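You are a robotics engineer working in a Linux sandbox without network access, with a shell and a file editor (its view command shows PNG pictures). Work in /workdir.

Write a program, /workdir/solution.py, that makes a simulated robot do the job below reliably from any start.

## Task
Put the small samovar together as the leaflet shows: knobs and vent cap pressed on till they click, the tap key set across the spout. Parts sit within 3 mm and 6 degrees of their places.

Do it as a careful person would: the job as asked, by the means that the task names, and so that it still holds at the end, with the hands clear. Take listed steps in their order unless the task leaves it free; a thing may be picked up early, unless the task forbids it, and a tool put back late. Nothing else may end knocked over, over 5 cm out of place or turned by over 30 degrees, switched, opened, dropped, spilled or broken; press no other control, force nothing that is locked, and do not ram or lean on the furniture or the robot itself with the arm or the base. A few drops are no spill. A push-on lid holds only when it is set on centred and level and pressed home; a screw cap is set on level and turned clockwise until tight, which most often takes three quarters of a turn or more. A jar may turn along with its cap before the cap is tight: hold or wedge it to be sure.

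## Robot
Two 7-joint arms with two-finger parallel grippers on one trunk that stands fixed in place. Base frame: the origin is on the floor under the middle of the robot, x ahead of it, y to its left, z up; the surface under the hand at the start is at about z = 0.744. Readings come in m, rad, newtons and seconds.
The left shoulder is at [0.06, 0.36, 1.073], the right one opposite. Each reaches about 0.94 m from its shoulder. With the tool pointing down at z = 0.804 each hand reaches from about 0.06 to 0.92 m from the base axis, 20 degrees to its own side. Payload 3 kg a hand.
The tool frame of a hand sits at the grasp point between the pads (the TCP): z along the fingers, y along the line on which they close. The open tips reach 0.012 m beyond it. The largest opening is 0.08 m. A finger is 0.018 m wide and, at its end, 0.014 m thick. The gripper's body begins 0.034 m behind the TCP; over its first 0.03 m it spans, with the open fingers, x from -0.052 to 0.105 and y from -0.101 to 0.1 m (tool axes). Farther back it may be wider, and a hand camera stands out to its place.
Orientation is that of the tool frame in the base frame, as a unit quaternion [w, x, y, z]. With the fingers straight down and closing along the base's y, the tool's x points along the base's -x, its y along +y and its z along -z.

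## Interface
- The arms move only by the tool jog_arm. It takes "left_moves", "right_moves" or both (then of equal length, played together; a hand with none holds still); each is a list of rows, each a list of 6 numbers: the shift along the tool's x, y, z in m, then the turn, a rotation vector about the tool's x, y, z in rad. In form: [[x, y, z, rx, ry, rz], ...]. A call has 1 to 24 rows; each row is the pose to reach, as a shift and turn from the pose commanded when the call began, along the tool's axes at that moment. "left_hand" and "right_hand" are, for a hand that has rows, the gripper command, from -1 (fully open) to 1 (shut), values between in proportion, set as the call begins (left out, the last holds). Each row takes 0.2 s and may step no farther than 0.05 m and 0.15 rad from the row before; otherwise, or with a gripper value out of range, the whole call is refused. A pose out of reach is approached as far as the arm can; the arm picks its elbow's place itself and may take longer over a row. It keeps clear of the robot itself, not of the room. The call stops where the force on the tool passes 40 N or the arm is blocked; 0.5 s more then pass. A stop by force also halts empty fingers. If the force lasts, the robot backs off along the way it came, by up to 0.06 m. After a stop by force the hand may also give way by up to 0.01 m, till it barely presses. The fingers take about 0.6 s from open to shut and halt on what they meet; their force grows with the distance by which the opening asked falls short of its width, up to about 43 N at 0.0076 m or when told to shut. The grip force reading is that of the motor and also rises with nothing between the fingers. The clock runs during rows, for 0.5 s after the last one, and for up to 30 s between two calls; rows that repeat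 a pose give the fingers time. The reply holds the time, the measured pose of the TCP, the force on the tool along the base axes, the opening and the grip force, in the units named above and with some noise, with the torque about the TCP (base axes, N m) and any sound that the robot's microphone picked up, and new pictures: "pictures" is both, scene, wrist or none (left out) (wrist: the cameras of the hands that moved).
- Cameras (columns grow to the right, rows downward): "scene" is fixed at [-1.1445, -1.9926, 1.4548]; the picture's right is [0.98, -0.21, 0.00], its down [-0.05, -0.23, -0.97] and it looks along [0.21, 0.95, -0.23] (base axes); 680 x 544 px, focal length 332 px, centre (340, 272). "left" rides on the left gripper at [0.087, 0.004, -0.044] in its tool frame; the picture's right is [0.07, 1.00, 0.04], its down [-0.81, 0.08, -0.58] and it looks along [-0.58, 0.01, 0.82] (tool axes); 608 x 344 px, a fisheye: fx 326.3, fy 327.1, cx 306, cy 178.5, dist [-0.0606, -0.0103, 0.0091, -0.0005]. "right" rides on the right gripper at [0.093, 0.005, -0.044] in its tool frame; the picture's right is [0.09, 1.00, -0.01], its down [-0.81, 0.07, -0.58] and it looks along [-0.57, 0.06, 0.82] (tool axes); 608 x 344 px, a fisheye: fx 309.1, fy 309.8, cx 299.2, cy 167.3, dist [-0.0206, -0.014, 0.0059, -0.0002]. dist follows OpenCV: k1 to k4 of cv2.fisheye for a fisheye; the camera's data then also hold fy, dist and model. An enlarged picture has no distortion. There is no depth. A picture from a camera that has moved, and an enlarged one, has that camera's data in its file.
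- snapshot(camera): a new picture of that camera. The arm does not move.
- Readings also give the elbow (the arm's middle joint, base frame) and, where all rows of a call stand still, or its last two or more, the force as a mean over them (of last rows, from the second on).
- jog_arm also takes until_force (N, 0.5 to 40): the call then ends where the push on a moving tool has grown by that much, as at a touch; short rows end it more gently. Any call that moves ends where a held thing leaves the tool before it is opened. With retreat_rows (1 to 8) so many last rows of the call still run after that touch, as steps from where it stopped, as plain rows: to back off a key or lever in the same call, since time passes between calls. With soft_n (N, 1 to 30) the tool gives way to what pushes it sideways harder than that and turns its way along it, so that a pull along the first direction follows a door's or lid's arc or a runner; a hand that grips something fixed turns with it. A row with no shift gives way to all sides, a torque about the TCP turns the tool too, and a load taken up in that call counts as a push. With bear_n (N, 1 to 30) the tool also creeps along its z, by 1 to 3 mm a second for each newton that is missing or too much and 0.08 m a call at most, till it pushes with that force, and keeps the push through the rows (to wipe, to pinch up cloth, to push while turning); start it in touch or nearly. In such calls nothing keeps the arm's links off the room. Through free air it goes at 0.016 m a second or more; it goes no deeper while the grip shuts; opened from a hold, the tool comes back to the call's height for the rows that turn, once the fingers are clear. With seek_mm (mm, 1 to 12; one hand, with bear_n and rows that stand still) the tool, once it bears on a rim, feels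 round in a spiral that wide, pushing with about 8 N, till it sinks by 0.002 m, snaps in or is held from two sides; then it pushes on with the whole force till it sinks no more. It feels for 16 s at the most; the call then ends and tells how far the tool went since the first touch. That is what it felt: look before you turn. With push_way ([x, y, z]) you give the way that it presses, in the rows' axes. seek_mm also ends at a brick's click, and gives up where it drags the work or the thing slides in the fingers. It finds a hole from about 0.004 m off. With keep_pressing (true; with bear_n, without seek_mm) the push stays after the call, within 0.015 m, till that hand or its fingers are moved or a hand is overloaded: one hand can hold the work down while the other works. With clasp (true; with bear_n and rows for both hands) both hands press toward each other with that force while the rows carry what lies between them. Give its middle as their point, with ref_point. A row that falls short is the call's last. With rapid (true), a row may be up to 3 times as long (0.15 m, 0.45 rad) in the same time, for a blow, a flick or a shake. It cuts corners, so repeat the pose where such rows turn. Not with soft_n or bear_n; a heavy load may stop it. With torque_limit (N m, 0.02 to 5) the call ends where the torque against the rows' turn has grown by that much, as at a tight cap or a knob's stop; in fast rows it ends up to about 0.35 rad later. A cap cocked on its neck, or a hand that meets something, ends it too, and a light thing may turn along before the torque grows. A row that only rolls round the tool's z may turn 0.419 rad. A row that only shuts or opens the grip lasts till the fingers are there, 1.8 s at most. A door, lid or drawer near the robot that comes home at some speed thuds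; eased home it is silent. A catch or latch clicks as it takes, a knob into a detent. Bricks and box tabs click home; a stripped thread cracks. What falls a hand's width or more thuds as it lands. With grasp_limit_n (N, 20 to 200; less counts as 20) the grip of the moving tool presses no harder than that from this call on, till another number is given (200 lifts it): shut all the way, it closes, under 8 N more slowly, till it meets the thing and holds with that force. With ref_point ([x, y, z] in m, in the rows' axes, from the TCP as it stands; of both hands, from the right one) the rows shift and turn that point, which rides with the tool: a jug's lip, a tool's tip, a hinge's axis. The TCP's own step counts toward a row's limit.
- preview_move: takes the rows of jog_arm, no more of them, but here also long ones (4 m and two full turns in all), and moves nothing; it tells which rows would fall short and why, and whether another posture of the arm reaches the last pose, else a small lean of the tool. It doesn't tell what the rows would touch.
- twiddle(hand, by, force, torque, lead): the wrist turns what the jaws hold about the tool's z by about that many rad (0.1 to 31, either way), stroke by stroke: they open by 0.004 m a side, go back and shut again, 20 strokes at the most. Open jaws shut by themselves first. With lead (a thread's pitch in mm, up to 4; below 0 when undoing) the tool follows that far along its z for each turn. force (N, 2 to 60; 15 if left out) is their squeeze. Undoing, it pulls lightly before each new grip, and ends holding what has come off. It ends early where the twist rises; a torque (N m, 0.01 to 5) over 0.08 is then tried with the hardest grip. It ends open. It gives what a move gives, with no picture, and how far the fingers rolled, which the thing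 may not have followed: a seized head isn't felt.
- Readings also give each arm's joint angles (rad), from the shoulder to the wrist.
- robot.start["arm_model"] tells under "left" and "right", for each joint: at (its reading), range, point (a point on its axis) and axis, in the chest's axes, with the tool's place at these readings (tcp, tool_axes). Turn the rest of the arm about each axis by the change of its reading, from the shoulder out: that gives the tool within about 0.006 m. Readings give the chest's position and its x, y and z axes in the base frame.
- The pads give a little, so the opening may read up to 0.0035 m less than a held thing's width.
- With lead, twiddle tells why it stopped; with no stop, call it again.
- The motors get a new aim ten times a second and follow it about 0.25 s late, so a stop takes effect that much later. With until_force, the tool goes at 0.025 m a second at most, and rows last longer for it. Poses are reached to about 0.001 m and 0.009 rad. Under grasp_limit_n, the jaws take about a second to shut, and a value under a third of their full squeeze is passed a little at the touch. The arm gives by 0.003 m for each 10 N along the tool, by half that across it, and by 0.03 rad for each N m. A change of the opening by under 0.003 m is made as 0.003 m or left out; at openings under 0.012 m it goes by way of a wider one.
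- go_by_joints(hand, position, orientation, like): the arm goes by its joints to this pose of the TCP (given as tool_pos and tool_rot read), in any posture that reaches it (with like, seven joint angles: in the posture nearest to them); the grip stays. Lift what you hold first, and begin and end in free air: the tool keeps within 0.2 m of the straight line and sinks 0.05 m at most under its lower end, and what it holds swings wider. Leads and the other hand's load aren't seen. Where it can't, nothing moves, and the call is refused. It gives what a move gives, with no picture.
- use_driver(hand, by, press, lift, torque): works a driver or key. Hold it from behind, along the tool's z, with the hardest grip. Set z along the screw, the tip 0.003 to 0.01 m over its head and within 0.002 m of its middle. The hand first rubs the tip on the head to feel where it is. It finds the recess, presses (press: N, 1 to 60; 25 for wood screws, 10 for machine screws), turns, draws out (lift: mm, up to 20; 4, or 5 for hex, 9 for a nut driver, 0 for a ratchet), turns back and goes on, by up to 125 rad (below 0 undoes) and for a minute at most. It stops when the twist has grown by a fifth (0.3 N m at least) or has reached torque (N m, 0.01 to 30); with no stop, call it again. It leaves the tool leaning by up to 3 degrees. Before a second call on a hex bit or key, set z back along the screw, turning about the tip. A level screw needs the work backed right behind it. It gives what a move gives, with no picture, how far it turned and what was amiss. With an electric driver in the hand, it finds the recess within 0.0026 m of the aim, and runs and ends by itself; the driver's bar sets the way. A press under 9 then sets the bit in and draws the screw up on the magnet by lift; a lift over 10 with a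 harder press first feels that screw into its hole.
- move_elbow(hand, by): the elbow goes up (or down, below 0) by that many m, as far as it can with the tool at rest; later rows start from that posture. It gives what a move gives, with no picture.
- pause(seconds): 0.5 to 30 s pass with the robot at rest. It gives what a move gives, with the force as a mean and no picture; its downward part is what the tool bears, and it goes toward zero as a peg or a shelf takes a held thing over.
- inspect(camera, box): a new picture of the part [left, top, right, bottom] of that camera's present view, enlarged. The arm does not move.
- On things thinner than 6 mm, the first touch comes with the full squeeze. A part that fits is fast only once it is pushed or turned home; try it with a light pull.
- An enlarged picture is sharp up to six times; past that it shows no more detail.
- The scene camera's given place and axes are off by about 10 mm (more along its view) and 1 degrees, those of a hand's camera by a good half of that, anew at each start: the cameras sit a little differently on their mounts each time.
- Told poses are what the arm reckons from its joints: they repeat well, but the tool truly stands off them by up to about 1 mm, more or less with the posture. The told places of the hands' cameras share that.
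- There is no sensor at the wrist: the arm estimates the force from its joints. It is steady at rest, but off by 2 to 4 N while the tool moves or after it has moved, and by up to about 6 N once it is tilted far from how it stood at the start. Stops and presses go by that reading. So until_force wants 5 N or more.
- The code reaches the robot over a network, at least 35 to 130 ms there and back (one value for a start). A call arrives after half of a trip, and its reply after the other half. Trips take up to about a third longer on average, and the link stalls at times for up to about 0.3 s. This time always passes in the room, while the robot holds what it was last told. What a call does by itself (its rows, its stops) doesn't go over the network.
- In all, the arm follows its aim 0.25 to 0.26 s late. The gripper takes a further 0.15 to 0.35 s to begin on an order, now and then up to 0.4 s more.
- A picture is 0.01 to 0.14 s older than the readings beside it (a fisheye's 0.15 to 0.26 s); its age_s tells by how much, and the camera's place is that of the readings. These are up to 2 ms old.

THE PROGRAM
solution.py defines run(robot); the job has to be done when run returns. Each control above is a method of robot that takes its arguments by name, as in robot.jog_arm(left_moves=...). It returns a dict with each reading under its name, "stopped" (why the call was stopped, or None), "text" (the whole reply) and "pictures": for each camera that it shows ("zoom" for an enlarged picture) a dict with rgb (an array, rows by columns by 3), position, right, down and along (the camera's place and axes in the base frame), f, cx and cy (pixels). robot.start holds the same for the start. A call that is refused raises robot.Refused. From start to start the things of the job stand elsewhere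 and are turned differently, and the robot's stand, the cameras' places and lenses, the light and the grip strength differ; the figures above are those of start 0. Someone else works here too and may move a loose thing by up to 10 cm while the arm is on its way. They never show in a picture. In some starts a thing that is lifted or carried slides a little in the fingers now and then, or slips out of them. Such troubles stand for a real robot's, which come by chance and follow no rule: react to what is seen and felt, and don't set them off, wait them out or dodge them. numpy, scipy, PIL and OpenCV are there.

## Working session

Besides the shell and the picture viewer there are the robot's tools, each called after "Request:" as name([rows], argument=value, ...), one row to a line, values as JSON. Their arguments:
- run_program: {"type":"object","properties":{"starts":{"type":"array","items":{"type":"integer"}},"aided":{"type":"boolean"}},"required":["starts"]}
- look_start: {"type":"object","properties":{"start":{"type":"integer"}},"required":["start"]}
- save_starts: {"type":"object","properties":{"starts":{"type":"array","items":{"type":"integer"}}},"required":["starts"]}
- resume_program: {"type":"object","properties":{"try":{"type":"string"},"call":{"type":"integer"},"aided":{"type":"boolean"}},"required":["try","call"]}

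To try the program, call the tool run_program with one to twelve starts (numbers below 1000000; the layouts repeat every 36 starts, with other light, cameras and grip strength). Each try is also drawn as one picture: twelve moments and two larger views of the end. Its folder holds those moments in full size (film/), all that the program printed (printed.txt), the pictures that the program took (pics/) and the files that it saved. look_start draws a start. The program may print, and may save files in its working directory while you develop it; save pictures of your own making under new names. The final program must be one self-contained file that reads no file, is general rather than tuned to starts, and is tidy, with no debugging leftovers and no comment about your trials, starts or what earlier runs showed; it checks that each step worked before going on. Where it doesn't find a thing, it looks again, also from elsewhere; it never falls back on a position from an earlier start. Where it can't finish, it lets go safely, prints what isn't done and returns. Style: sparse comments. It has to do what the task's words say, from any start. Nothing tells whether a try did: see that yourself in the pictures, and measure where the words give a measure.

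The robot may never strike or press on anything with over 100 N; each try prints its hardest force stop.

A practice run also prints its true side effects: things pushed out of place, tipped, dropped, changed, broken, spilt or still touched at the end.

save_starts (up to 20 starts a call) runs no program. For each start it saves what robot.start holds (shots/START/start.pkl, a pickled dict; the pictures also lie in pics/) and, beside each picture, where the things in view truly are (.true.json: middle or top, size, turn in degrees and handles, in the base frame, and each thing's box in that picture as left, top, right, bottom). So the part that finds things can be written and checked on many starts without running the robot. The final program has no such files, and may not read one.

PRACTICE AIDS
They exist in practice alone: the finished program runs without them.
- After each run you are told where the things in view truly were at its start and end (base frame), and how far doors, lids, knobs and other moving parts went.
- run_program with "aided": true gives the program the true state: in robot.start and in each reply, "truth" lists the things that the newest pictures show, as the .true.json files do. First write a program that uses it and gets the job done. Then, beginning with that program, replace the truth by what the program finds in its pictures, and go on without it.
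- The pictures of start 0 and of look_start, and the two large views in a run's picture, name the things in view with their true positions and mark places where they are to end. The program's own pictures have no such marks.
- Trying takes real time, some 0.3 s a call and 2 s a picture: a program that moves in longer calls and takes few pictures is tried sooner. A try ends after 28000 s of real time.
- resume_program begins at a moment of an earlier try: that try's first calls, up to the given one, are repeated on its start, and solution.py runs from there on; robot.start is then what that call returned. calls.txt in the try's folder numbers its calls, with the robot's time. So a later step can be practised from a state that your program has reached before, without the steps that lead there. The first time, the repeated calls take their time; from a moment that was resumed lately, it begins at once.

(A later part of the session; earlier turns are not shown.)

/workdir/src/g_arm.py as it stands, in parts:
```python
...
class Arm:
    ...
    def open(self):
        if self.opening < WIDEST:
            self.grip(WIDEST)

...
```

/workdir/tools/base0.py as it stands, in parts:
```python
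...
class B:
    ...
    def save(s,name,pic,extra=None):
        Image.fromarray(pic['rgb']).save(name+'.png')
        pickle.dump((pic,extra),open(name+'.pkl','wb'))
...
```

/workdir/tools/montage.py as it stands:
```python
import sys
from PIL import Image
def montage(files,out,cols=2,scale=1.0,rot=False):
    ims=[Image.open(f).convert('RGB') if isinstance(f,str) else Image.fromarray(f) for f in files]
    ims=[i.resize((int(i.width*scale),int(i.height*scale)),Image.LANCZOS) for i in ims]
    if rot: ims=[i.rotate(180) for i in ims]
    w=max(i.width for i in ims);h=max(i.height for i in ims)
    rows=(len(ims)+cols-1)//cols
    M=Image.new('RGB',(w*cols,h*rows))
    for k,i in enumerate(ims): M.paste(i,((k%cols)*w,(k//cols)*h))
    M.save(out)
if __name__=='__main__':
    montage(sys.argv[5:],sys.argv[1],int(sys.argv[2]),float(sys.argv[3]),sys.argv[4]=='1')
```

```bash
cd /workdir; sed -n 1,40p runs/039_start166/log.txt | cut -c1-220; sed -n 98,110p runs/039_start166/calls.txt | cut -c1-400; cat runs/039_start166/printed.txt | head -20
```

```text
[3 10s]     go_ l  [0.3296, 0.5595, 1.1202] F [-2.0, 0.5, -0.3] w 0.0802 0.0 
[14 28s]     go_ l  [0.33, 0.56, 1.12] F [-2.1, -0.1, -0.1] w 0.0802 0.0 
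[40 69s]     go_ r  [0.3307, -0.5601, 1.12] F [0.9, -1.3, 0.1] w 0.0802 0.1 
[59 104s] identify lid 0.87 [0.7013 0.2187 0.7573] tilt 0
[61 114s]     go_ l  [0.33, 0.5597, 1.1196] F [-1.7, -0.2, 0.5] w 0.0802 0.1 
[65 124s] identify crown 0.82 [ 0.9057 -0.1932  0.7729] tilt 0
[69 134s] identify damper 0.88 [ 0.555  -0.3935  0.7554] tilt 0
[72 145s] identify knob 0.80 [0.5958 0.0467 0.752 ] tilt 90
[76 159s] identify knob 0.84 [ 0.8157 -0.5357  0.752 ] tilt 90
[80 172s] identify cap 0.88 [0.4489 0.1883 0.7506] tilt 0
[89 200s] identify basket 0.82 [0.7506 0.0753 0.7729] tilt 0
[99 237s] identify key 0.80 [ 0.4936 -0.3104  0.7695] tilt 0
[99 237s] take_stock body 1.00 lid 0.87 crown 0.82 damper 0.88 knob 0.80 knob 0.84 cap 0.88 basket 0.82 key 0.80
[99 237s]   plan crown [ 0.9057 -0.1932  0.7729] -> None None None 10.0s
[103 278s]     jog r grasp=45 [0.6095, -0.1941, 0.8317] F [1.8, -3.4, 1.1] w 0.0213 27.9 
[104 279s]     jog r  [0.6074, -0.1866, 0.832] F [-1.9, 1.6, 0.4] w 0.0213 28.1 stopped in row 3 (right hand): the force on the tool passed its limit at 40 N (the readings are from after the stop)
[106 283s] tow_body FAILED the body did not get to its new place
[108 290s]     go_ r  [0.3302, -0.5601, 1.1197] F [0.3, -1.2, 0.2] w 0.035 0.0 
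[119 308s]     go_ l  [0.3301, 0.5602, 1.1204] F [-1.6, 0.2, -0.4] w 0.0802 0.0 
[132 326s]   fit001 follow_body body sup 0.82 d=[-1.2  1.7 -0. ] r=[-0. -0. 17.]
[132 326s] follow_body True lid [np.float64(80.1)]
[132 326s] take_stock body 1.00 lid 0.87 crown 0.82 damper 0.88 knob 0.80 knob 0.84 cap 0.88 basket 0.82 key 0.80
[132 326s]   plan crown [ 0.9057 -0.1932  0.7729] -> None None None 10.5s
[135 362s]     go_ r  [0.5867, -0.1887, 1.0913] F [2.3, 0.0, 1.8] w 0.0353 0.0 
[138 372s]     jog r grasp=45 [0.6075, -0.1862, 0.8315] F [-0.1, -1.9, 0.9] w 0.0213 28.4 
[146 392s]   fit002 follow_body body sup 0.81 d=[28.1 -7.6 -0. ] r=[ 0.   0.  21.2]
[146 392s] follow_body True lid [np.float64(108.9)]
[146 392s] tow_body 
[146 392s]   plan key [ 0.4936 -0.3104  0.7695] -> [ 0.4204 -0.0372  0.8154] False right cost 1.6 lean 20/20 0.3s
[151 419s]   fit003 pick key sup 0.59 d=[ 0.5 -1.1 -0. ] r=[ 0.  -0.  -0.2]
[151 419s] identify key 0.85 [ 0.4929 -0.3097  0.768 ] tilt 0
[151 419s] fit FAILED it has shifted
[151 419s]   plan key [ 0.4929 -0.3097  0.768 ] -> [ 0.4204 -0.0372  0.8154] False right cost 1.6 lean 20/20 0.3s
[155 432s]   fit004 pick key sup 0.85 d=[0.1 0.1 0. ] r=[-0.  0.  0.]
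[155 432s] identify key 0.85 [ 0.493  -0.3096  0.768 ] tilt 0
[158 439s]     jog r grasp=45 [0.4937, -0.3102, 0.7771] F [0.0, -3.1, -0.1] w 0.03 28.1 
[163 452s]   fit005 look_at_seat body sup 0.69 d=[-0.4  0.9 -0.1] r=[-0. -0. -0.]
[164 452s]   fit006 look_at_load key sup 0.85 d=[-0.4 -0.1 -0.1] r=[-0.3 -0.   0.1]
[166 456s]     jog r until=7 [0.4194, -0.0361, 0.8499] F [2.3, -2.3, 0.3] w 0.03 28.8 stopped in row 11 (right hand): TOUCH
[170 460s]   fit007 look_at_result key sup 0.83 d=[-0.   0.2 -0.6] r=[0.2 0.2 0.3]
98 236.9 s pause
99 237.0 s inspect
100 268.6 s jog_arm
101 273.9 s jog_arm
102 276.5 s jog_arm
103 277.9 s jog_arm
104 278.9 s jog_arm
105 280.2 s jog_arm
106 282.8 s jog_arm
107 288.1 s jog_arm
108 289.9 s go_by_joints
109 292.3 s jog_arm
110 293.4 s pause
body: the body did not get to its new place
key: it has shifted
knob: it is not in the fingers
The samovar is put together.
```

```bash
cd /workdir; cat src/a_head.py src/g_arm.py
```

```text
"""Assembles the small samovar with two arms, guided by the hand cameras and by touch."""
import contextlib
import copy
import itertools
from collections import namedtuple
from functools import lru_cache

import cv2
import numpy as np
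from numpy.linalg import inv
from scipy import ndimage
from scipy.optimize import least_squares
from scipy.spatial import cKDTree
from scipy.spatial.transform import Rotation

MM = 1e-3
DEG = np.pi / 180
UP = np.array([0.0, 0.0, 1.0])
DOWN = np.diag([-1.0, 1.0, -1.0])
STRAIGHT_ELBOW = 0.62
WIDEST = 80 * MM
TABLE_GUESS = 0.74
TABLE_AREA = (0.2, 1.08), (-0.66, 0.66)
WORK_AREA = (0.38, 0.88), (-0.5, 0.5)
CELL = 4 * MM
ON_TABLE = (20, 20, 0.01, 0.01, 0.01, 20)
PROPPED = (20, 20, 4, 25, 25, 25)


class Failed(Exception):
    """A step could not be done."""


class Lost(Failed):
    """Something is not where it was."""


# ---------------------------------------------------------------- geometry

def rot(v):
    return cv2.Rodrigues(np.asarray(v, float))[0]


def rot_x(a):
    return rot([a, 0, 0])


def rot_y(a):
    return rot([0, a, 0])


def rot_z(a):
    return rot([0, 0, a])


def rotvec(R):
    return Rotation.from_matrix(R).as_rotvec()


def frame(p=(0, 0, 0), R=None):
    T = np.eye(4)
    T[:3, 3] = p
    if R is not None:
        T[:3, :3] = R
    return T


def spun(a):
    return frame(R=rot_z(a))


def carry(T, X):
    return np.asarray(X, float) @ T[:3, :3].T + T[:3, 3]


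def shifted(T, d):
    return frame(T[:3, 3] + d, T[:3, :3])


def norm(v):
    return np.linalg.norm(v, axis=-1)


def unit(v):
    return v / (norm(v)[..., None] + 1e-12)


def wrap(a):
    return (a + np.pi) % (2 * np.pi) - np.pi


def heading(v):
    return np.arctan2(v[1], v[0])


def angle(a, b):
    return np.arccos(np.clip(unit(a) @ unit(b), -1, 1))


def turn_onto(a, b):
    """The least rotation that takes direction a to direction b."""
    return rot(unit(np.cross(a, b)) * angle(a, b))


def between(A, B, t):
    w = rotvec(A[:3, :3].T @ B[:3, :3])
    return frame(A[:3, 3] + t * (B[:3, 3] - A[:3, 3]), A[:3, :3] @ rot(t * w))


def apart(A, B):
    return norm(A[:3, 3] - B[:3, 3]), norm(rotvec(A[:3, :3].T @ B[:3, :3]))


def grid(xs, ys, step, z):
    x, y = np.meshgrid(np.arange(*xs, step), np.arange(*ys, step), indexing="ij")
    return np.stack([x, y, np.full_like(x, z)], -1)


def row_count(A, B):
    """How many rows a straight move takes at a safe speed."""
    shift, turn = apart(A, B)
    if min(A[2, 3], B[2, 3]) > TABLE_GUESS + 0.34:
        return max(shift / (45 * MM), turn / 0.14)
    return max(shift / (24 * MM), (A[2, 3] - B[2, 3]) / (12 * MM), turn / 0.09)


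class Arm:
    """One arm with its gripper and camera."""

    def __init__(self, robot, name):
        self.robot, self.name = robot, name
        start = robot.start
        chest = frame(start["chest position"], np.array(start["chest axes"]).T)
        self.chain = Chain(start["arm_model"][name], chest)
        self.side = self.chain.side
        self.home = frame([0.33, 0.56 * self.side, 1.12], DOWN)
        self.clicked = False
        self.read(start)
        self.goal = frame(self.pose[:3, 3], self.chain.tool[:3, :3])
        self.opening = self.width
        self.camera = Camera()
        self.lens = View(start["pictures"][name], self.camera)
        self.mount = inv(self.goal) @ self.lens.told
        q = self.q * [0, 1, 0, 1, 0, 1, 1]
        q[0] = self.bearing(self.home[:3, 3]) * self.chain.axes[0, 2]
        path = self.chain.paths(self.chain.forward(q[None])[0][0], self.home[None], 0)
        self.posture = self.chain.follow(q, path)[0][0, -1]
        self.load, self.hold, self.origin = None, None, None
        self.held_width, self.free_opening = 0, 0

    def read(self, reply):
        w, x, y, z = reply[f"{self.name}_tool_rot"]
        self.pose = frame(reply[f"{self.name}_tool_pos"], Rotation.from_quat([x, y, z, w]).as_matrix())
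        self.q = np.array(reply[f"{self.name}_joint angles"])
        self.width = reply[f"{self.name}_grip_width"]
        self.force = np.array(reply[f"{self.name}_force"])
        self.squeeze = reply[f"{self.name}_gripper_force"]
        self.clicked |= any(line.startswith("heard") and ("snap" in line or "click" in line)
                            for line in reply["text"].splitlines())
        self.still = False

    def run(self, poses, step=45 * MM, strained=False, **options):
        """Goes through the poses, slowly where it is among the things. Gives the reason if it was stopped."""
        while len(poses):
            rows = []
            for A, B in zip([self.goal, *poses], poses):
                n = int(max(apart(A, B)[0] / step, row_count(A, B))) + 1
                rows += [between(A, B, (k + 1) / n) for k in range(n)]
            rows, poses = rows[:24], rows[24:]
            steps = [inv(self.goal) @ T for T in rows]
            options[f"{self.name}_moves"] = [np.r_[T[:3, 3], rotvec(T[:3, :3])].tolist() for T in steps]
            reply = self.robot.jog_arm(**options)
            self.read(reply)
            self.goal = rows[-1]
            shift, turn = apart(self.goal, self.pose)
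            if reply["stopped"] or (not strained and (shift > 1.5 * MM or turn > DEG)):
                self.goal = frame(self.pose[:3, 3], (self.pose if turn > DEG else self.goal)[:3, :3])
            if reply["stopped"] or (poses and shift > 30 * MM):
                return reply["stopped"] or "it fell short"
        return None

    def reach(self, T, within=1.2 * MM):
        """Takes out what error a move to T has left."""
        for _ in range(3):
            if within < apart(self.pose, T)[0] < 20 * MM:
                self.run([frame(self.goal[:3, 3] + T[:3, 3] - self.pose[:3, 3], T[:3, :3])])
        shift, turn = apart(self.pose, T)
        return shift < max(within, 3 * MM) and turn < 2 * DEG

    def take_posture(self, T, q):
        x, y, z, w = Rotation.from_matrix(T[:3, :3]).as_quat().tolist()
        try:
            reply = self.robot.go_by_joints(hand=self.name, position=T[:3, 3].tolist(),
                                            orientation=[w, x, y, z], like=q.tolist())
        except self.robot.Refused as refusal:
            return str(refusal)
        self.read(reply)
        self.goal = self.pose if reply["stopped"] else T
        return reply["stopped"]

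    def room_at(self, poses):
        """How far from their limits the joints would be at each pose (rad)."""
        room = self.chain.follow(self.posture, self.chain.paths(self.home, poses, 0)[:, CROSSING])[1]
        return np.where(room.min(1) > -1, room[:, -1], -1)

    def grip(self, opening, **options):
        self.opening = float(np.clip(opening, 0, WIDEST))
        options[f"{self.name}_hand"] = 1 - 2 * self.opening / WIDEST
        for _ in range(3):
            if not self.run([self.goal] * 2, strained=True, **options):
                break

    def open(self):
        if self.opening < WIDEST:
            self.grip(WIDEST)

    def rest(self):
        if not self.still:
            self.read(self.robot.pause(seconds=0.5))
            self.still = True

    def view_from(self, T):
        """The camera's geometry with the tool at T."""
        view = copy.copy(self.lens)
        view.told = T @ self.mount
        return view

    def snapshot(self):
        self.rest()
        return View(self.robot.snapshot(camera=self.name)["pictures"][self.name], self.camera)

    def zoom(self, X, radius):
        """An enlarged picture of the ball round X."""
        self.rest()
        view = self.view_from(self.pose)
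        side = int(np.clip(2 * radius / view.pixel_size(X), 56, view.size.min()))
        corner = np.clip(view.project(X) - side / 2, 0, view.size - side).astype(int).tolist()
        reply = self.robot.inspect(camera=self.name, box=corner + [c + side for c in corner])
        return View(reply["pictures"]["zoom"], self.camera)

    def sight(self, X, azimuth, elevation, distance):
        """The tool pose from which the camera looks at X."""
        mount = self.mount @ self.camera.error
        R = rot_z(azimuth) @ rot_y(elevation - np.arcsin(mount[2, 2])) @ DOWN
        return frame(X - R @ carry(mount, [0, 0, distance]), R)

    def bearing(self, X):
        return heading(X - self.chain.shoulder)
```

```bash
cd /workdir; ls runs/039_start166 runs/039_start166/pics | head -100; cat src/i_plan.py
```

```text
runs/039_start166:
calls.txt
end.pkl
film
film.png
fit001.jpg
fit002.jpg
fit003.jpg
fit004.jpg
fit005.jpg
fit006.jpg
fit007.jpg
fit008.jpg
fit009.jpg
fit010.jpg
fit011.jpg
fit012.jpg
fit013.jpg
fit014.jpg
fit015.jpg
fit016.jpg
fit017.jpg
fit018.jpg
fit019.jpg
fit020.jpg
fit021.jpg
fit022.jpg
fit023.jpg
fit024.jpg
fit025.jpg
fit026.jpg
fit027.jpg
fit028.jpg
fit029.jpg
fit030.jpg
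fit031.jpg
fit032.jpg
fit033.jpg
fit034.jpg
fit035.jpg
fit036.jpg
fit037.jpg
fit038.jpg
fit039.jpg
fit040.jpg
log.txt
pics
printed.txt
solution.py
state.pkl
state132.pkl
state280.pkl
state99.pkl

runs/039_start166/pics:
000_left.json
000_left.png
000_right.json
000_right.png
000_scene.json
000_scene.png
008_left.json
008_left.png
011_left.json
011_left.png
015_left.json
015_left.png
022_right.json
022_right.png
025_right.json
025_right.png
029_right.json
029_right.png
033_zoom.json
033_zoom.png
037_zoom.json
037_zoom.png
041_zoom.json
041_zoom.png
045_zoom.json
045_zoom.png
048_zoom.json
048_zoom.png
056_zoom.json
056_zoom.png
060_zoom.json
060_zoom.png
064_zoom.json
064_zoom.png
067_zoom.json
067_zoom.png
071_zoom.json
071_zoom.png
075_zoom.json
075_zoom.png
083_zoom.json
083_zoom.png
087_zoom.json
087_zoom.png
088_zoom.json
# ---------------------------------------------------------------- planning

Plan = namedtuple("Plan", "arm grip roll goal opening rough cost")
Tow = namedtuple("Tow", "arm poses width path blockers")
APPROACH = 50 * MM
HOVER = 12 * MM


def backed(T, distance=APPROACH):
    return shifted(T, -distance * T[:3, 2])


def upturned_lid(thing):
    return thing.name == "lid" and thing.tilt > TOPSY


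def goals_for(room, name):
    """Where a part goes next: to a seat or, if it is the lid upside down, up on edge between the arms."""
    if any(map(upturned_lid, room.named(name))):
        return [frame([0.54, 0, room.table + 0.42], rot_x(-arm.side * np.pi / 2) @ DOWN) for arm in room.arms]
    return room.seats(name)


def grips(room, thing, goal, rough):
    """Tool poses in the part's frame that close across its axis, as deep as they can, at several leans.

    Each comes with a roll of the open hand, which the part follows as the fingers shut.
    """
    if upturned_lid(thing):
        between_hole_and_rim = np.array([0, 41 * MM * thing.shape.scale, thing.size("grip")])
        yield from ((frame(between_hole_and_rim, rot_z(flip)), np.eye(4)) for flip in (0, np.pi))
        return
    upright = min(thing.T[2, 2], goal[2, 2]) > 0.9
    if upright:
        leans = np.arange(-60, 61, 10) if rough else np.arange(-30, 31, 10)
    else:
        leans = thing.tilt / DEG + (np.arange(-60, 61, 15) if rough else np.arange(-55, 56, 5))
        leans = np.r_[leans, -leans]
    rolls = (0, 22, -22) if upright and rough and thing.name != "lid" else (0,)
    itself = Obstacles(thing.shape.cloud, -1)
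    for flip, lean, roll in itertools.product((0,) if upright else (0, np.pi), leans, rolls):
        R = rot_z(flip - thing.roll) @ rot_y(-lean * DEG) @ DOWN
        G = backed(frame(thing.size("grip") * UP, R), 3 * MM)
        G = shifted(G, max(0, thing.size("floor") - carry(G, FINGERTIPS)[:, 2].min()) * UP)
        for T in (thing.T, goal):
            ground = carry(T, thing.shape.corners)[:, 2].min()
            G = shifted(G, max(0, ground + 1.3 * MM - carry(T @ G, FINGERTIPS)[:, 2].min()) * T[2, :3])
        if thing.name == "lid":
            basket = room.kit["basket"].corners - 4 * MM * UP
            G = shifted(G, max(0, -28.5 * MM - carry(inv(G), basket)[:, 2].min()) / -R[2, 2] * UP)
        steep = (thing.T @ G)[2, 2] < (-0.45 if rough and not roll else -0.6) and (goal @ G)[2, 2] < 0.1
        if steep and itself.hand_gap(spun(45 * DEG * thing.shape.pinned) @ G, thing.opening) > MM:
            yield shifted(G, 3 * MM * bool(roll) * UP), frame(R=rot_x(roll * DEG))


def spins(thing, T, rough=False):
    """Turns in a thing's own frame that make no difference to the grip, or that a rough grip may ignore."""
    angles = np.arange(0, 360, 15) * DEG
    if standing(T):
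        return np.array([spun(a) for a in angles[::12 if thing.name == "key" and not rough else 1]])
    if not rough or thing.shape.radius > 22 * MM:
        return np.eye(4)[None]
    return np.array([inv(T) @ nudged(T, thing.size("grip") * UP, np.r_[0, 0, 0, 0, 0, a]) for a in angles])


def reach_cost(arm, poses):
    room = arm.room_at(poses)
    twist = arm.chain.stance(poses)[:, 6] - heading((poses[:, :3, 3] - arm.chain.shoulder).T)
    return np.where(room > 0.07, (np.maximum(0.4 - room, 0) / 0.2) ** 2 + 0.2 * twist ** 2, np.inf)


def pose_costs(room, poses, opening, obstacles, rise):
    """What each arm makes of each tool pose."""
    flat = poses.reshape(-1, 4, 4)
    costs = np.array([np.maximum(reach_cost(arm, flat), reach_cost(arm, frame(rise * UP) @ flat))
                      for arm in room.arms])
    costs += (np.arccos(np.clip(-flat[:, 2, 2], -1, 1)) / (45 * DEG)) ** 2
    wrists = flat[:, None, :3, 3] - np.array([0.135, 0.19, 0.245])[:, None] * flat[:, None, :3, 2]
    costs[:, obstacles.gap(wrists, 0.06).min(1) < 0.055] = np.inf
    for k in np.flatnonzero(np.isfinite(costs).any(0)):
        gap = min(obstacles.hand_gap(backed(flat[k], d), opening) for d in (0, APPROACH / 2))
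        if gap < 1.5 * MM:
            costs[:, k] = np.inf
        else:
            sideways = obstacles.hand_gap(shifted(flat[k], 6 * MM * UP), opening)
            costs[:, k] += max(0, 4 - gap / MM) ** 2 / 4 + max(0, 14 - sideways / MM) ** 2 / 30
            failures = sum(np.less(apart(flat[k], T), (20 * MM, 25 * DEG)).all() for T in room.spurned)
            costs[:, k] += 5 * failures if failures < 3 else np.inf
    return costs.reshape(2, *poses.shape[:2])


def pick_options(room, thing, goal, rough):
    """Grips with their rolls, spins, the opening, and what each arm makes of each grip at each spin."""
    holds, rolls = np.reshape(list(grips(room, thing, goal, rough)), (-1, 2, 4, 4)).swapaxes(0, 1)
    first = spins(thing, thing.T, rough and abs(goal[2, 2] - thing.T[2, 2]) < 0.1)
    opening = thing.opening + 7 * MM * (rough and not standing(thing.T))
    cost = np.zeros((2, 0, len(first)))
    if len(holds):
        cost = pose_costs(room, thing.T @ first @ (holds @ rolls)[:, None], opening, room.obstacles(thing), 0.03)
    return holds, rolls, first, opening, cost + 8 * np.abs(rolls[:, 1, 2, None])


def plan_move(room, thing, goal, limit=np.inf, rough=False):
    """The best way to take a thing to a goal pose in one go, or None."""
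    holds, rolls, first, opening, cost = pick_options(room, thing, goal, rough)
    if not (cost < limit).any():
        return None
    obstacles, last = room.obstacles(thing), spins(thing, goal)
    places = goal @ last @ holds[:, None]
    blind = (places @ room.arms[0].mount)[..., 2, 3] < goal[2, 3] + 25 * MM
    placing = pose_costs(room, places, opening, obstacles, thing.size("travel")) + 2 * blind
    cost = cost[..., None] + placing[:, :, None]
    if thing.name == "lid" and not upturned_lid(thing):
        between_pins = np.abs(first[:, 0, 0] * first[:, 0, 1]) > 0.4
        cost[:, :, ~np.diag(between_pins)] = np.inf
    best = None
    for _ in range(30 if rough else 14):
        a, h, i, j = np.unravel_index(cost.argmin(), cost.shape)
        if not cost[a, h, i, j] < (best.cost if best else limit):
            break
        plan = Plan(room.arms[a], first[i] @ holds[h], rolls[h], goal @ last[j] @ inv(first[i]), opening, rough,
                    cost[a, h, i, j])
        picking, placing = rehearse(room, thing, plan, obstacles)
        if plan.cost + picking + placing < (best.cost if best else limit):
            best = plan._replace(cost=plan.cost + picking + placing)
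        cost[a, h, i, j] = np.inf
        cost[a, h, i] += picking
        cost[a, :, i] += 0.3 * bool(picking)
        cost[a, :, :, j] += 0.6 * bool(placing)
    return best


def pick_poses(room, thing, plan):
    pick = thing.T @ plan.grip @ plan.roll
    return backed(pick), pick, shifted(pick, room.rise(thing, thing.T) * UP)


def place_poses(room, thing, goal, grip):
    place = goal @ grip
    return shifted(place, room.rise(thing, goal) * UP), place, backed(place)


def roomy(obstacles, poses, opening):
    return all(obstacles.hand_gap(T, opening) > 1.4 * MM for T in stroke(*poses))


def way_to(room, arm, poses, opening, obstacles, parked=True):
    start = (arm.home, arm.posture) if parked else (arm.goal, arm.q)
    return roomy(obstacles, poses, opening) and room.route(arm, *start, poses, opening, obstacles)


def rehearse(room, thing, plan, obstacles, parked=True):
    """The added costs of getting to the thing and of carrying it on."""
    picking, placing = pick_poses(room, thing, plan), place_poses(room, thing, plan.goal, plan.grip)
    there = way_to(room, plan.arm, picking, plan.opening, obstacles, parked)
    if not there:
        return np.inf, 0
    load = carry(inv(plan.grip), thing.shape.cloud)
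    for k, start in enumerate((picking[-1], backed(picking[-1]))):
        on = (roomy(obstacles, placing, plan.opening) and roomy(obstacles, (picking[-1], start), plan.opening)
              and room.route(plan.arm, start, there.end, placing, thing.size("width"), obstacles, load))
        if on:
            return 1.5 * (there.swing is not None), 1.5 * (on.swing is not None) + k
    return 0, np.inf


def can_pick(room, thing, rough):
    holds, rolls, first, opening, cost = pick_options(room, thing, thing.T, rough)
    plans = [Plan(room.arms[a], first[i] @ holds[h], rolls[h], None, opening, rough, cost[a, h, i])
             for a, h, i in np.argwhere(np.isfinite(cost))]
    obstacles = room.obstacles(thing)
    return any(way_to(room, plan.arm, pick_poses(room, thing, plan), opening, obstacles)
               for plan in sorted(plans, key=lambda plan: plan.cost)[::len(plans) // 50 + 1])


def free_spots(room, thing):
    """Handy spots on the table with room for a thing, best first."""
    clear = cKDTree(room.obstacles(thing).points[:, :2]).query(room.spots[:, :2])[0] - thing.shape.radius
    merit = 3 * np.minimum(clear, 0.09) - norm((room.spots[:, :2] - (0.52, 0)) * (1, 0.4))
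    merit[clear < 0.015] = -np.inf
    merit -= 0.15 * norm(room.spots - thing.middle)
    while np.isfinite(merit.max(initial=-np.inf)):
        spot = room.spots[merit.argmax()]
        merit[norm(room.spots - spot) < 0.1] = -np.inf
        yield spot


def plan_detour(room, thing, seats, limit, rough):
    """A move to a free spot from which the thing is easier to fit, or None. What is upside down gets tipped over."""
    if not can_pick(room, thing, rough):
        return None
    tilt, yaws = thing.tilt, np.array([180, 135, 225, 90, 270, 0, 45, -45]) * DEG
    tips = (75, 63) if tilt > TOPSY and not upturned_lid(thing) else ()
    for spot in itertools.islice(free_spots(room, thing), 6):
        tipped = [thing.shape.lying(spot, yaw, tilt - tip * DEG, thing.roll) for tip in tips for yaw in yaws]
        goals = tipped + [thing.shape.lying(spot, yaw, tilt, thing.roll) for yaw in yaws[:5] if tilt > 25 * DEG]
        if tilt < TOPSY:
            goals += [frame(spot) @ spun(yaw * DEG) for yaw in ((0, 90, 45, -45) if thing.name in KEYED else (0,))]
        for k, goal in enumerate(goals):
            now, thing.T = thing.T, goal
            onward = k < len(tipped) or not seats or any(plan_move(room, thing, T, limit) for T in tipped or seats)
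            thing.T = now
            plan = onward and plan_move(room, thing, goal, limit, rough)
            if plan:
                return plan
    return None


def plan_step(room, loose, seats):
    """The thing to take next and the plan for it, which is None if there is no way."""
    plans = [(plan_move(room, thing, seat), thing) for thing in loose for seat in seats]
    plan, thing = min(plans, key=lambda p: p[0].cost if p[0] else np.inf, default=(None, None))
    if plan:
        return thing, plan.cost > 10 and plan_detour(room, thing, seats, plan.cost - 3, False) or plan
    for rough, limit, thing in itertools.product((False, True), (10, np.inf), loose):
        plan = plan_detour(room, thing, seats, limit, rough)
        if plan:
            break
    return thing, plan


def plan_clearing(room, loose):
    """A part that crowds the loose things and a plan to move it off, which is None if there is none."""
    crowded = cKDTree(np.concatenate([thing.cloud for thing in loose]))
    gaps = {other: crowded.query(other.cloud)[0].min() - other.shape.height
            for other in room.things if not other.seated and other not in loose}
    for other, rough in itertools.product(sorted(gaps, key=gaps.get), (False, True)):
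        plan = gaps[other] < 20 * MM and plan_detour(room, other, (), np.inf, rough)
        if plan:
            return other, plan
    return None, None


def unbarred(room, thing):
    """Whether a part could be fetched if no other lay about."""
    return plan_step(room.with_only([other for other in room.things if other.seated] + [thing]), [thing], ())[1]


def knobs_can_go_on(room):
    """Whether knobs that lay handy could be taken to both their seats, with the body where it is."""
    room = room.with_only([room.body])
    room.clutter = room.clutter[room.clutter[:, 2] > room.table + 0.07]
    room.things.append(Thing("lid", room.kit["lid"], room.seats("lid")[0]))
    shape, y = room.kit["knob"], room.body.T[1, 3]
    knobs = [Thing("knob", shape, shape.lying(np.array([0.5, y / 2 + side, room.table]), np.pi, np.pi / 2))
             for side in (0.32, -0.32)]
    return all(any(plan_move(room, knob, seat, 11) for knob in knobs) for seat in room.seats("knob"))


def tow_paths(room):
    """Ways to swing the body round by its tap and pull it straight on, each with the parts that it would meet."""
    origin, pivot = room.body.T, frame([-17 * MM, 0, 0])
    outline = cKDTree(np.r_[room.body.shape.cloud, room.kit["trim"].cloud])
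    fixed = room.clutter[norm((room.clutter - origin[:3, 3])[:, :2]) > 0.1][::3]

    def meets(path, points):
        gaps = [outline.query(carry(inv(T), points), distance_upper_bound=0.02)[0].min(initial=1) for T in path]
        return min(gaps) < min(gaps[0] - MM, 14 * MM)

    for turn in np.arange(-90, 91, 10):
        path = [origin @ pivot @ spun(a * DEG) @ inv(pivot) for a in np.linspace(0, turn, abs(turn) // 10 + 1)]
        while len(path) < 26 and path[-1][0, 0] < -0.6 and path[-1][0, 3] > 0.48 and abs(path[-1][1, 3]) < 0.3:
            if meets(path, fixed):
                break
            if len(path) > 1:
                yield path, [thing for thing in room.things if not thing.seated and meets(path, thing.cloud)]
            path = path + [path[-1] @ frame([d, 0, 0]) for d in (0.02, 0.04)]


def barring(room, T, thing):
    """How near the body at T comes to a thing and to the arm that reaches for it."""
    reach = {arm: (arm.chain.shoulder - thing.middle)[:2] for arm in room.arms}
    longest = max(0.8, min(map(norm, reach.values())))
    return max(0, 0.24 - max(norm(np.linspace(0, way, 40) + (thing.middle - T[:3, 3])[:2]).min()
                             for way in reach.values() if norm(way) <= longest))


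def plan_tow(room, loose=(), name=""):
    """A way to pull the body to where one of the loose things can be fetched (and, if named, fitted), or None."""
    def demerit(path, blockers):
        others = [thing for thing in room.things if not thing.seated and thing not in blockers]
        T, tap = path[-1], carry(path[-1], [0.13, 0, 0])
        return (min((barring(room, T, thing) for thing in loose), default=0.3 * T[0, 0])
                + sum(max(0, barring(room, T, thing) - 0.09, 0.09 - norm(tap - thing.spot)) for thing in others)
                + 0.004 * len(path) + 0.06 * len(blockers))

    key = next((thing for thing in room.riders(room.body) if thing.name == "key"), None)
    height, width = np.array([112, 32.8] if key else [93, 22]) * MM * room.body.shape.scale
    hitches = [frame([115 * MM * room.body.shape.scale, 0, height], rot_y(lean * DEG) @ DOWN @ rot_z(flip))
               for lean, flip in ((25, np.pi), (40, np.pi), (55, 0))]
    free = [thing for thing in room.things if not thing.seated and thing not in loose and unbarred(room, thing)]
    ways = [(path, blockers) for path, blockers in tow_paths(room) if set(blockers) <= set(free)]
    chances = 10
    for path, blockers in sorted(ways, key=lambda way: demerit(*way))[:40]:
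        cleared = room.with_only([thing for thing in room.things if thing not in blockers])
        obstacles = cleared.obstacles(key and cleared.named("key")[0])
        others = Obstacles(np.concatenate([room.clutter] + [thing.cloud for thing in cleared.things
                                                            if not thing.seated]), room.table)
        for hitch, arm in itertools.product(hitches, room.nearest_arms(path[-1][:3, 3])):
            poses = [backed(path[0] @ hitch)] + [T @ hitch for T in path] + [backed(path[-1] @ hitch)]
            if (roomy(obstacles, poses[:2], width + 14 * MM) and min(others.hand_gap(T, width) for T in poses) > 6 * MM
                    and room.route(arm, arm.home, arm.posture, poses, width + 14 * MM, obstacles)):
                break
        else:
            continue
        cleared.move(cleared.body, path[-1])
        if knobs_can_go_on(cleared) and (not loose or plan_step(cleared, loose, name and goals_for(cleared, name))[1]):
            blockers += [thing for thing in free if thing not in blockers and not unbarred(cleared, thing)]
            return Tow(arm, poses, width, path, blockers)
        chances -= 1
        if not chances:
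            break
    return None
```

```bash
cd /workdir; ls runs/039_start166/pics/*.png | head -50; ls runs/039_start166/film; cat tools/t40.py; cat tools/lib.py | head -80
```

```text
runs/039_start166/pics/000_left.png
runs/039_start166/pics/000_right.png
runs/039_start166/pics/000_scene.png
runs/039_start166/pics/008_left.png
runs/039_start166/pics/011_left.png
runs/039_start166/pics/015_left.png
runs/039_start166/pics/022_right.png
runs/039_start166/pics/025_right.png
runs/039_start166/pics/029_right.png
runs/039_start166/pics/033_zoom.png
runs/039_start166/pics/037_zoom.png
runs/039_start166/pics/041_zoom.png
runs/039_start166/pics/045_zoom.png
runs/039_start166/pics/048_zoom.png
runs/039_start166/pics/056_zoom.png
runs/039_start166/pics/060_zoom.png
runs/039_start166/pics/064_zoom.png
runs/039_start166/pics/067_zoom.png
runs/039_start166/pics/071_zoom.png
runs/039_start166/pics/075_zoom.png
runs/039_start166/pics/083_zoom.png
runs/039_start166/pics/087_zoom.png
runs/039_start166/pics/088_zoom.png
runs/039_start166/pics/092_zoom.png
runs/039_start166/pics/097_zoom.png
runs/039_start166/pics/102_zoom.png
runs/039_start166/pics/107_zoom.png
runs/039_start166/pics/114_zoom.png
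runs/039_start166/pics/122_zoom.png
runs/039_start166/pics/127_zoom.png
runs/039_start166/pics/141_left.png
runs/039_start166/pics/144_left.png
runs/039_start166/pics/148_left.png
runs/039_start166/pics/154_right.png
runs/039_start166/pics/158_right.png
runs/039_start166/pics/161_right.png
runs/039_start166/pics/164_zoom.png
runs/039_start166/pics/180_zoom.png
runs/039_start166/pics/186_zoom.png
runs/039_start166/pics/191_zoom.png
runs/039_start166/pics/199_zoom.png
runs/039_start166/pics/200_zoom.png
runs/039_start166/pics/207_zoom.png
runs/039_start166/pics/217_zoom.png
runs/039_start166/pics/227_zoom.png
runs/039_start166/pics/228_zoom.png
runs/039_start166/pics/236_zoom.png
runs/039_start166/pics/241_zoom.png
runs/039_start166/pics/251_zoom.png
runs/039_start166/pics/252_zoom.png
00_0s.png
01_38s.png
02_60s.png
03_103s.png
04_144s.png
05_212s.png
06_283s.png
07_430s.png
08_535s.png
09_760s.png
10_892s.png
11_1002s.png
from lib import *
import lib
j=loadjob(f'../runs/{sys.argv[1]}/state.pkl')
cams={a.name:a.camera for a in j.arms}
j.survey([View(loadpic(f),cams[f[:-4].split('_')[-1]]) for f in sorted(glob.glob(f'../runs/{sys.argv[1]}/pics/*t.png')) if '/000_' not in f][:6])
for n in('roomy','knobs_can_go_on','plan_step'):
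    def w(f,n=n):
        def g(*a,**k):
            r=f(*a,**k)
            if sys._getframe(1).f_code.co_name=='plan_tow':print(n,bool(r[1]) if n=='plan_step' else r,(a[0].body.T[:2,3] if n!='roomy' else ''),end='; ')
            return r
        return g
    setattr(lib,n,w(getattr(lib,n)))
r0=Room.route
def route(s,*a,**k):
    r=r0(s,*a,**k)
    if sys._getframe(1).f_code.co_name=='plan_tow':print('route',bool(r),end='; ')
    return r
Room.route=route
for t in j.things[1:]:
    if not unbarred(j,t):
        print(t.name,'barred');print(len(list(tow_paths(j))));tow=plan_tow(j,[t]);print(tow and (tow.path[-1][:2,3],[b.name for b in tow.blockers]))
import pickle,glob,sys,json,time,os
for _f in sorted(glob.glob('/workdir/src/*.py')): exec(compile(open(_f).read(),_f,'exec'))
from PIL import Image
sys.path.insert(0,'/workdir/tools')
from montage import montage
np.set_printoptions(precision=4,suppress=True,linewidth=160)
def loadpic(f):
    p=json.load(open(f[:-4]+'.json'));p['rgb']=np.array(Image.open(f).convert('RGB'))
    if 'dist' in p:p['dist']=np.array(p['dist'])
    return p
def draw(v,items,k=1,others=()):
    im=cv2.resize(v.rgb,None,fx=k,fy=k,interpolation=cv2.INTER_CUBIC)
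    for shape,T in items:
        t=Trace(shape,T,v,others)
        for q,o in zip(t.uv,t.weight):
            cv2.circle(im,tuple(np.round(((q+0.5)*k-0.5)*16).astype(int)),14,(0,255,0) if o==1 else (0,200,255),-1,cv2.LINE_AA,4)
    return im
def truth(s):
    seen={}
    for c in ['scene','left','right']:
        for t in json.load(open(f'/workdir/shots/{s}/pics/000_{c}.true.json'))['things']: seen[(t['name'],tuple(t['centre']))]=t
    return list(seen.values())
def survey(s,run='008',cams=None):
    cams=cams or dict(left=Camera(),right=Camera())
    return [View(loadpic(f),cams[f[:-4].split('_')[-1]]) for f in sorted(glob.glob(f'/workdir/runs/{run}_start{s}/pics/*t.png')) if '/000_' not in f]
def body_truth(s):
    b=[t for t in truth(s) if t['name']=='samovar body'][0];sc=b['size'][2]/0.2181;h=(b['yaw']-90)*DEG
    return np.array(b['centre'][:2])-0.037*sc*np.array([np.cos(h),np.sin(h)]),h,sc,b['foot_top_z'][0]
class FakeRobot:
    def __init__(s,n): s.start=pickle.load(open(f'/workdir/shots/{n}/start.pkl','rb'))
def loadjob(f,n=0):
    st=pickle.load(open(f,'rb'));j=Job(FakeRobot(n));j.set_body(st['things'][0][1],st['scale'])
    for (name,T),se in list(zip(st['things'],st.get('seated',[0]*20)))[1:]: j.things.append(Thing(name,j.kit[name],T));j.things[-1].seated=se
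    j.clutter=st['clutter'];j.spots=st.get('spots',grid((0.41,0.8),(-0.45,0.4),0.004,j.table).reshape(-1,3))
    for a in j.arms:a.camera.error=st['cams'][a.name];a.goal=a.pose=a.home;a.q=a.posture
    return j
```

View /workdir/runs/039_start166/film.png

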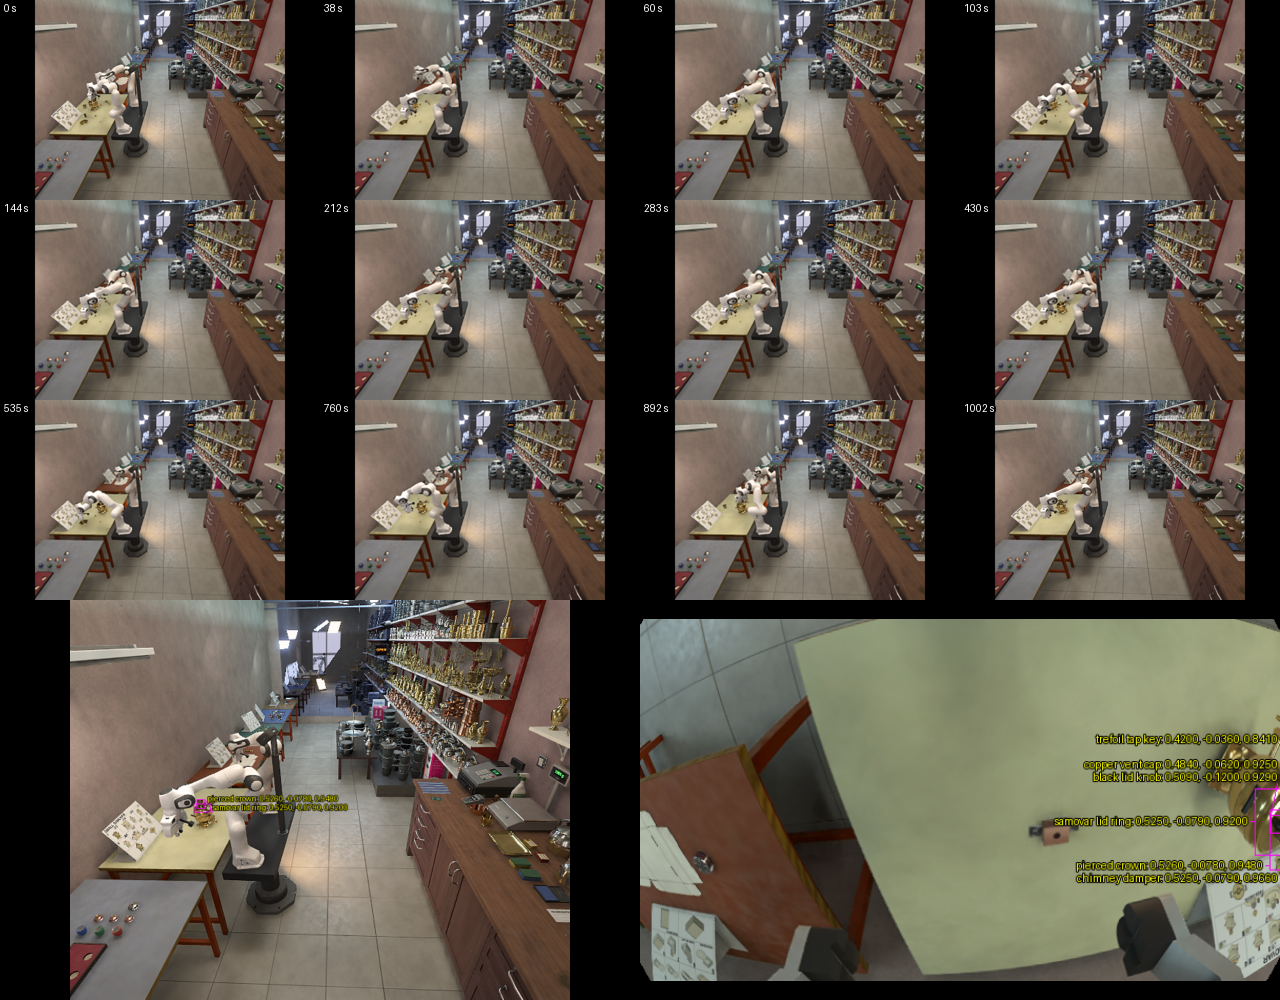

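```bash
cd /workdir/tools; cat montage.py; python - <<'E'
from lib import *
import itertools
fs=['../runs/039_start166/pics/%s.png'%n for n in ('022_right','025_right','029_right','154_right','158_right','161_right')]
ims=[np.array(Image.open(f).convert('RGB')) for f in fs]
Image.fromarray(np.vstack([np.hstack([ims[i],ims[i+3]]) for i in range(3)])).save('../view/a.png')
E
```

```text
import sys
from PIL import Image
def montage(files,out,cols=2,scale=1.0,rot=False):
    ims=[Image.open(f).convert('RGB') if isinstance(f,str) else Image.fromarray(f) for f in files]
    ims=[i.resize((int(i.width*scale),int(i.height*scale)),Image.LANCZOS) for i in ims]
    if rot: ims=[i.rotate(180) for i in ims]
    w=max(i.width for i in ims);h=max(i.height for i in ims)
    rows=(len(ims)+cols-1)//cols
    M=Image.new('RGB',(w*cols,h*rows))
    for k,i in enumerate(ims): M.paste(i,((k%cols)*w,(k//cols)*h))
    M.save(out)
if __name__=='__main__':
    montage(sys.argv[5:],sys.argv[1],int(sys.argv[2]),float(sys.argv[3]),sys.argv[4]=='1')
```

View /workdir/view/a.png

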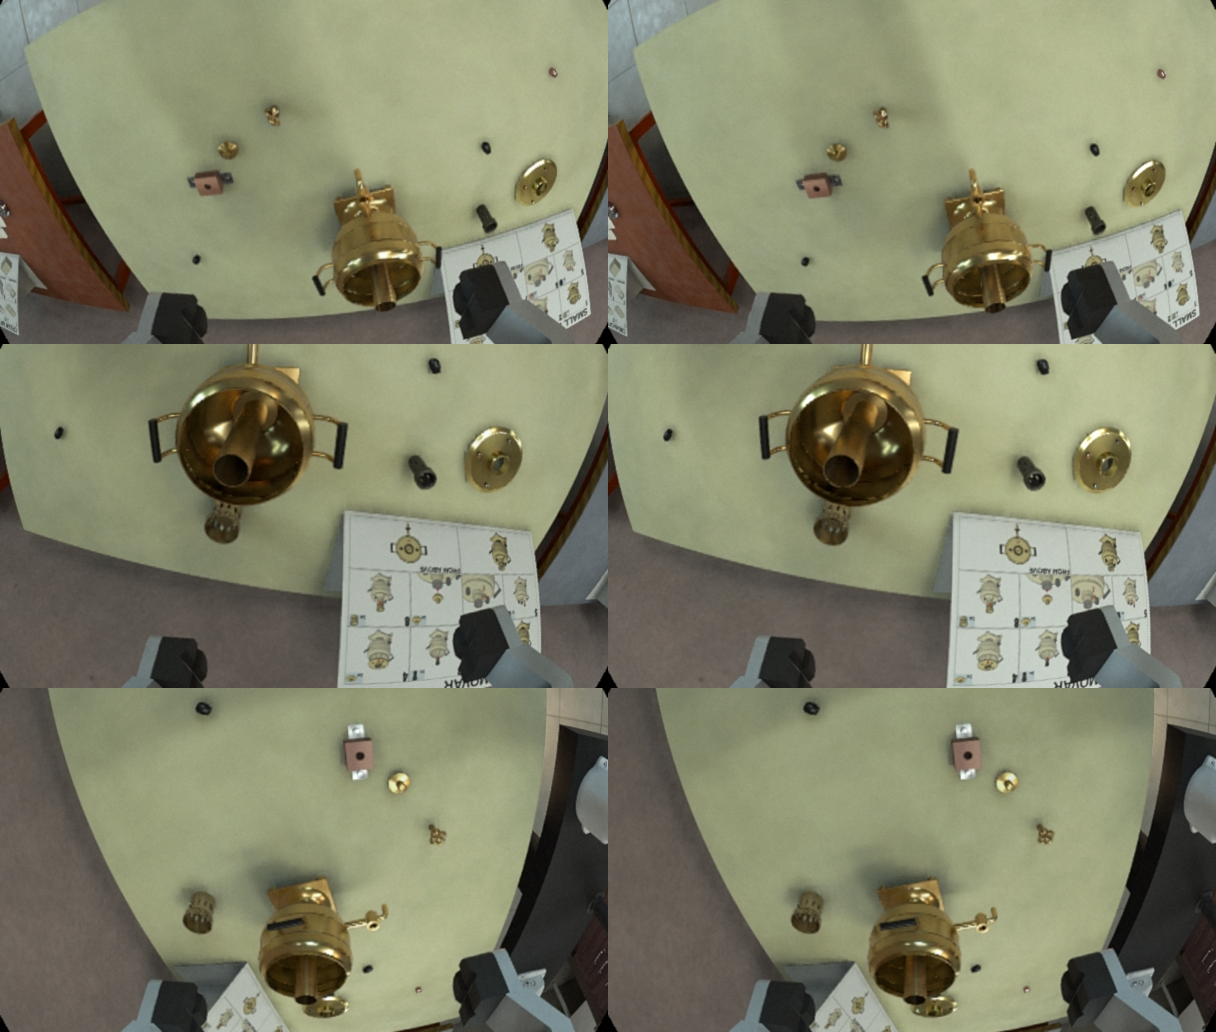

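```bash
cd /workdir; grep -H "tow_body" runs/03[0-9]_*/log.txt | cut -c1-140; grep -H "passed its limit" runs/03[0-9]_*/log.txt | cut -c1-150
```

```text
runs/032_start49/log.txt:[147 349s] tow_body 
runs/032_start50/log.txt:[230 624s] tow_body 
runs/032_start51/log.txt:[95 241s] tow_body FAILED it is not in the fingers
runs/032_start51/log.txt:[140 357s] tow_body 
runs/035_start111/log.txt:[101 230s] tow_body FAILED no way was found to fetch it
runs/035_start111/log.txt:[125 303s] tow_body FAILED no way was found to fetch it
runs/035_start111/log.txt:[149 372s] tow_body FAILED no way was found to fetch it
runs/035_start111/log.txt:[365 821s] tow_body FAILED no way was found to fetch it
runs/035_start111/log.txt:[405 921s] tow_body 
runs/036_start114/log.txt:[118 280s] tow_body 
runs/036_start120/log.txt:[230 628s] tow_body FAILED no way was found to fetch it
runs/037_start123/log.txt:[118 286s] tow_body 
runs/037_start124/log.txt:[129 287s] tow_body FAILED the body did not get to its new place
runs/037_start124/log.txt:[211 455s] tow_body FAILED no way was found to fetch it
runs/038_start127/log.txt:[113 292s] tow_body 
runs/038_start127/log.txt:[233 550s] tow_body FAILED no way was found to fetch it
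runs/038_start127/log.txt:[274 648s] tow_body 
runs/038_start130/log.txt:[101 251s] tow_body 
runs/038_start130/log.txt:[114 309s] tow_body 
runs/039_start147/log.txt:[108 272s] tow_body 
runs/039_start163/log.txt:[103 269s] tow_body 
runs/039_start163/log.txt:[276 631s] tow_body FAILED no way was found to fetch it
runs/039_start163/log.txt:[317 727s] tow_body 
runs/039_start166/log.txt:[106 283s] tow_body FAILED the body did not get to its new place
runs/039_start166/log.txt:[146 392s] tow_body 
runs/036_start118/log.txt:[254 545s]     jog r  [0.6307, -0.1464, 0.9258] F [-1.4, 1.6, 3.0] w 0.0156 42.4 stopped in row 3 (right hand): the force on
runs/038_start124/log.txt:[275 579s]     jog r  [0.6895, -0.1569, 0.9322] F [-2.3, 1.4, 2.8] w 0.0145 30.4 stopped in row 3 (right hand): the force on
runs/039_start166/log.txt:[104 279s]     jog r  [0.6074, -0.1866, 0.832] F [-1.9, 1.6, 0.4] w 0.0213 28.1 stopped in row 3 (right hand): the force on 
```

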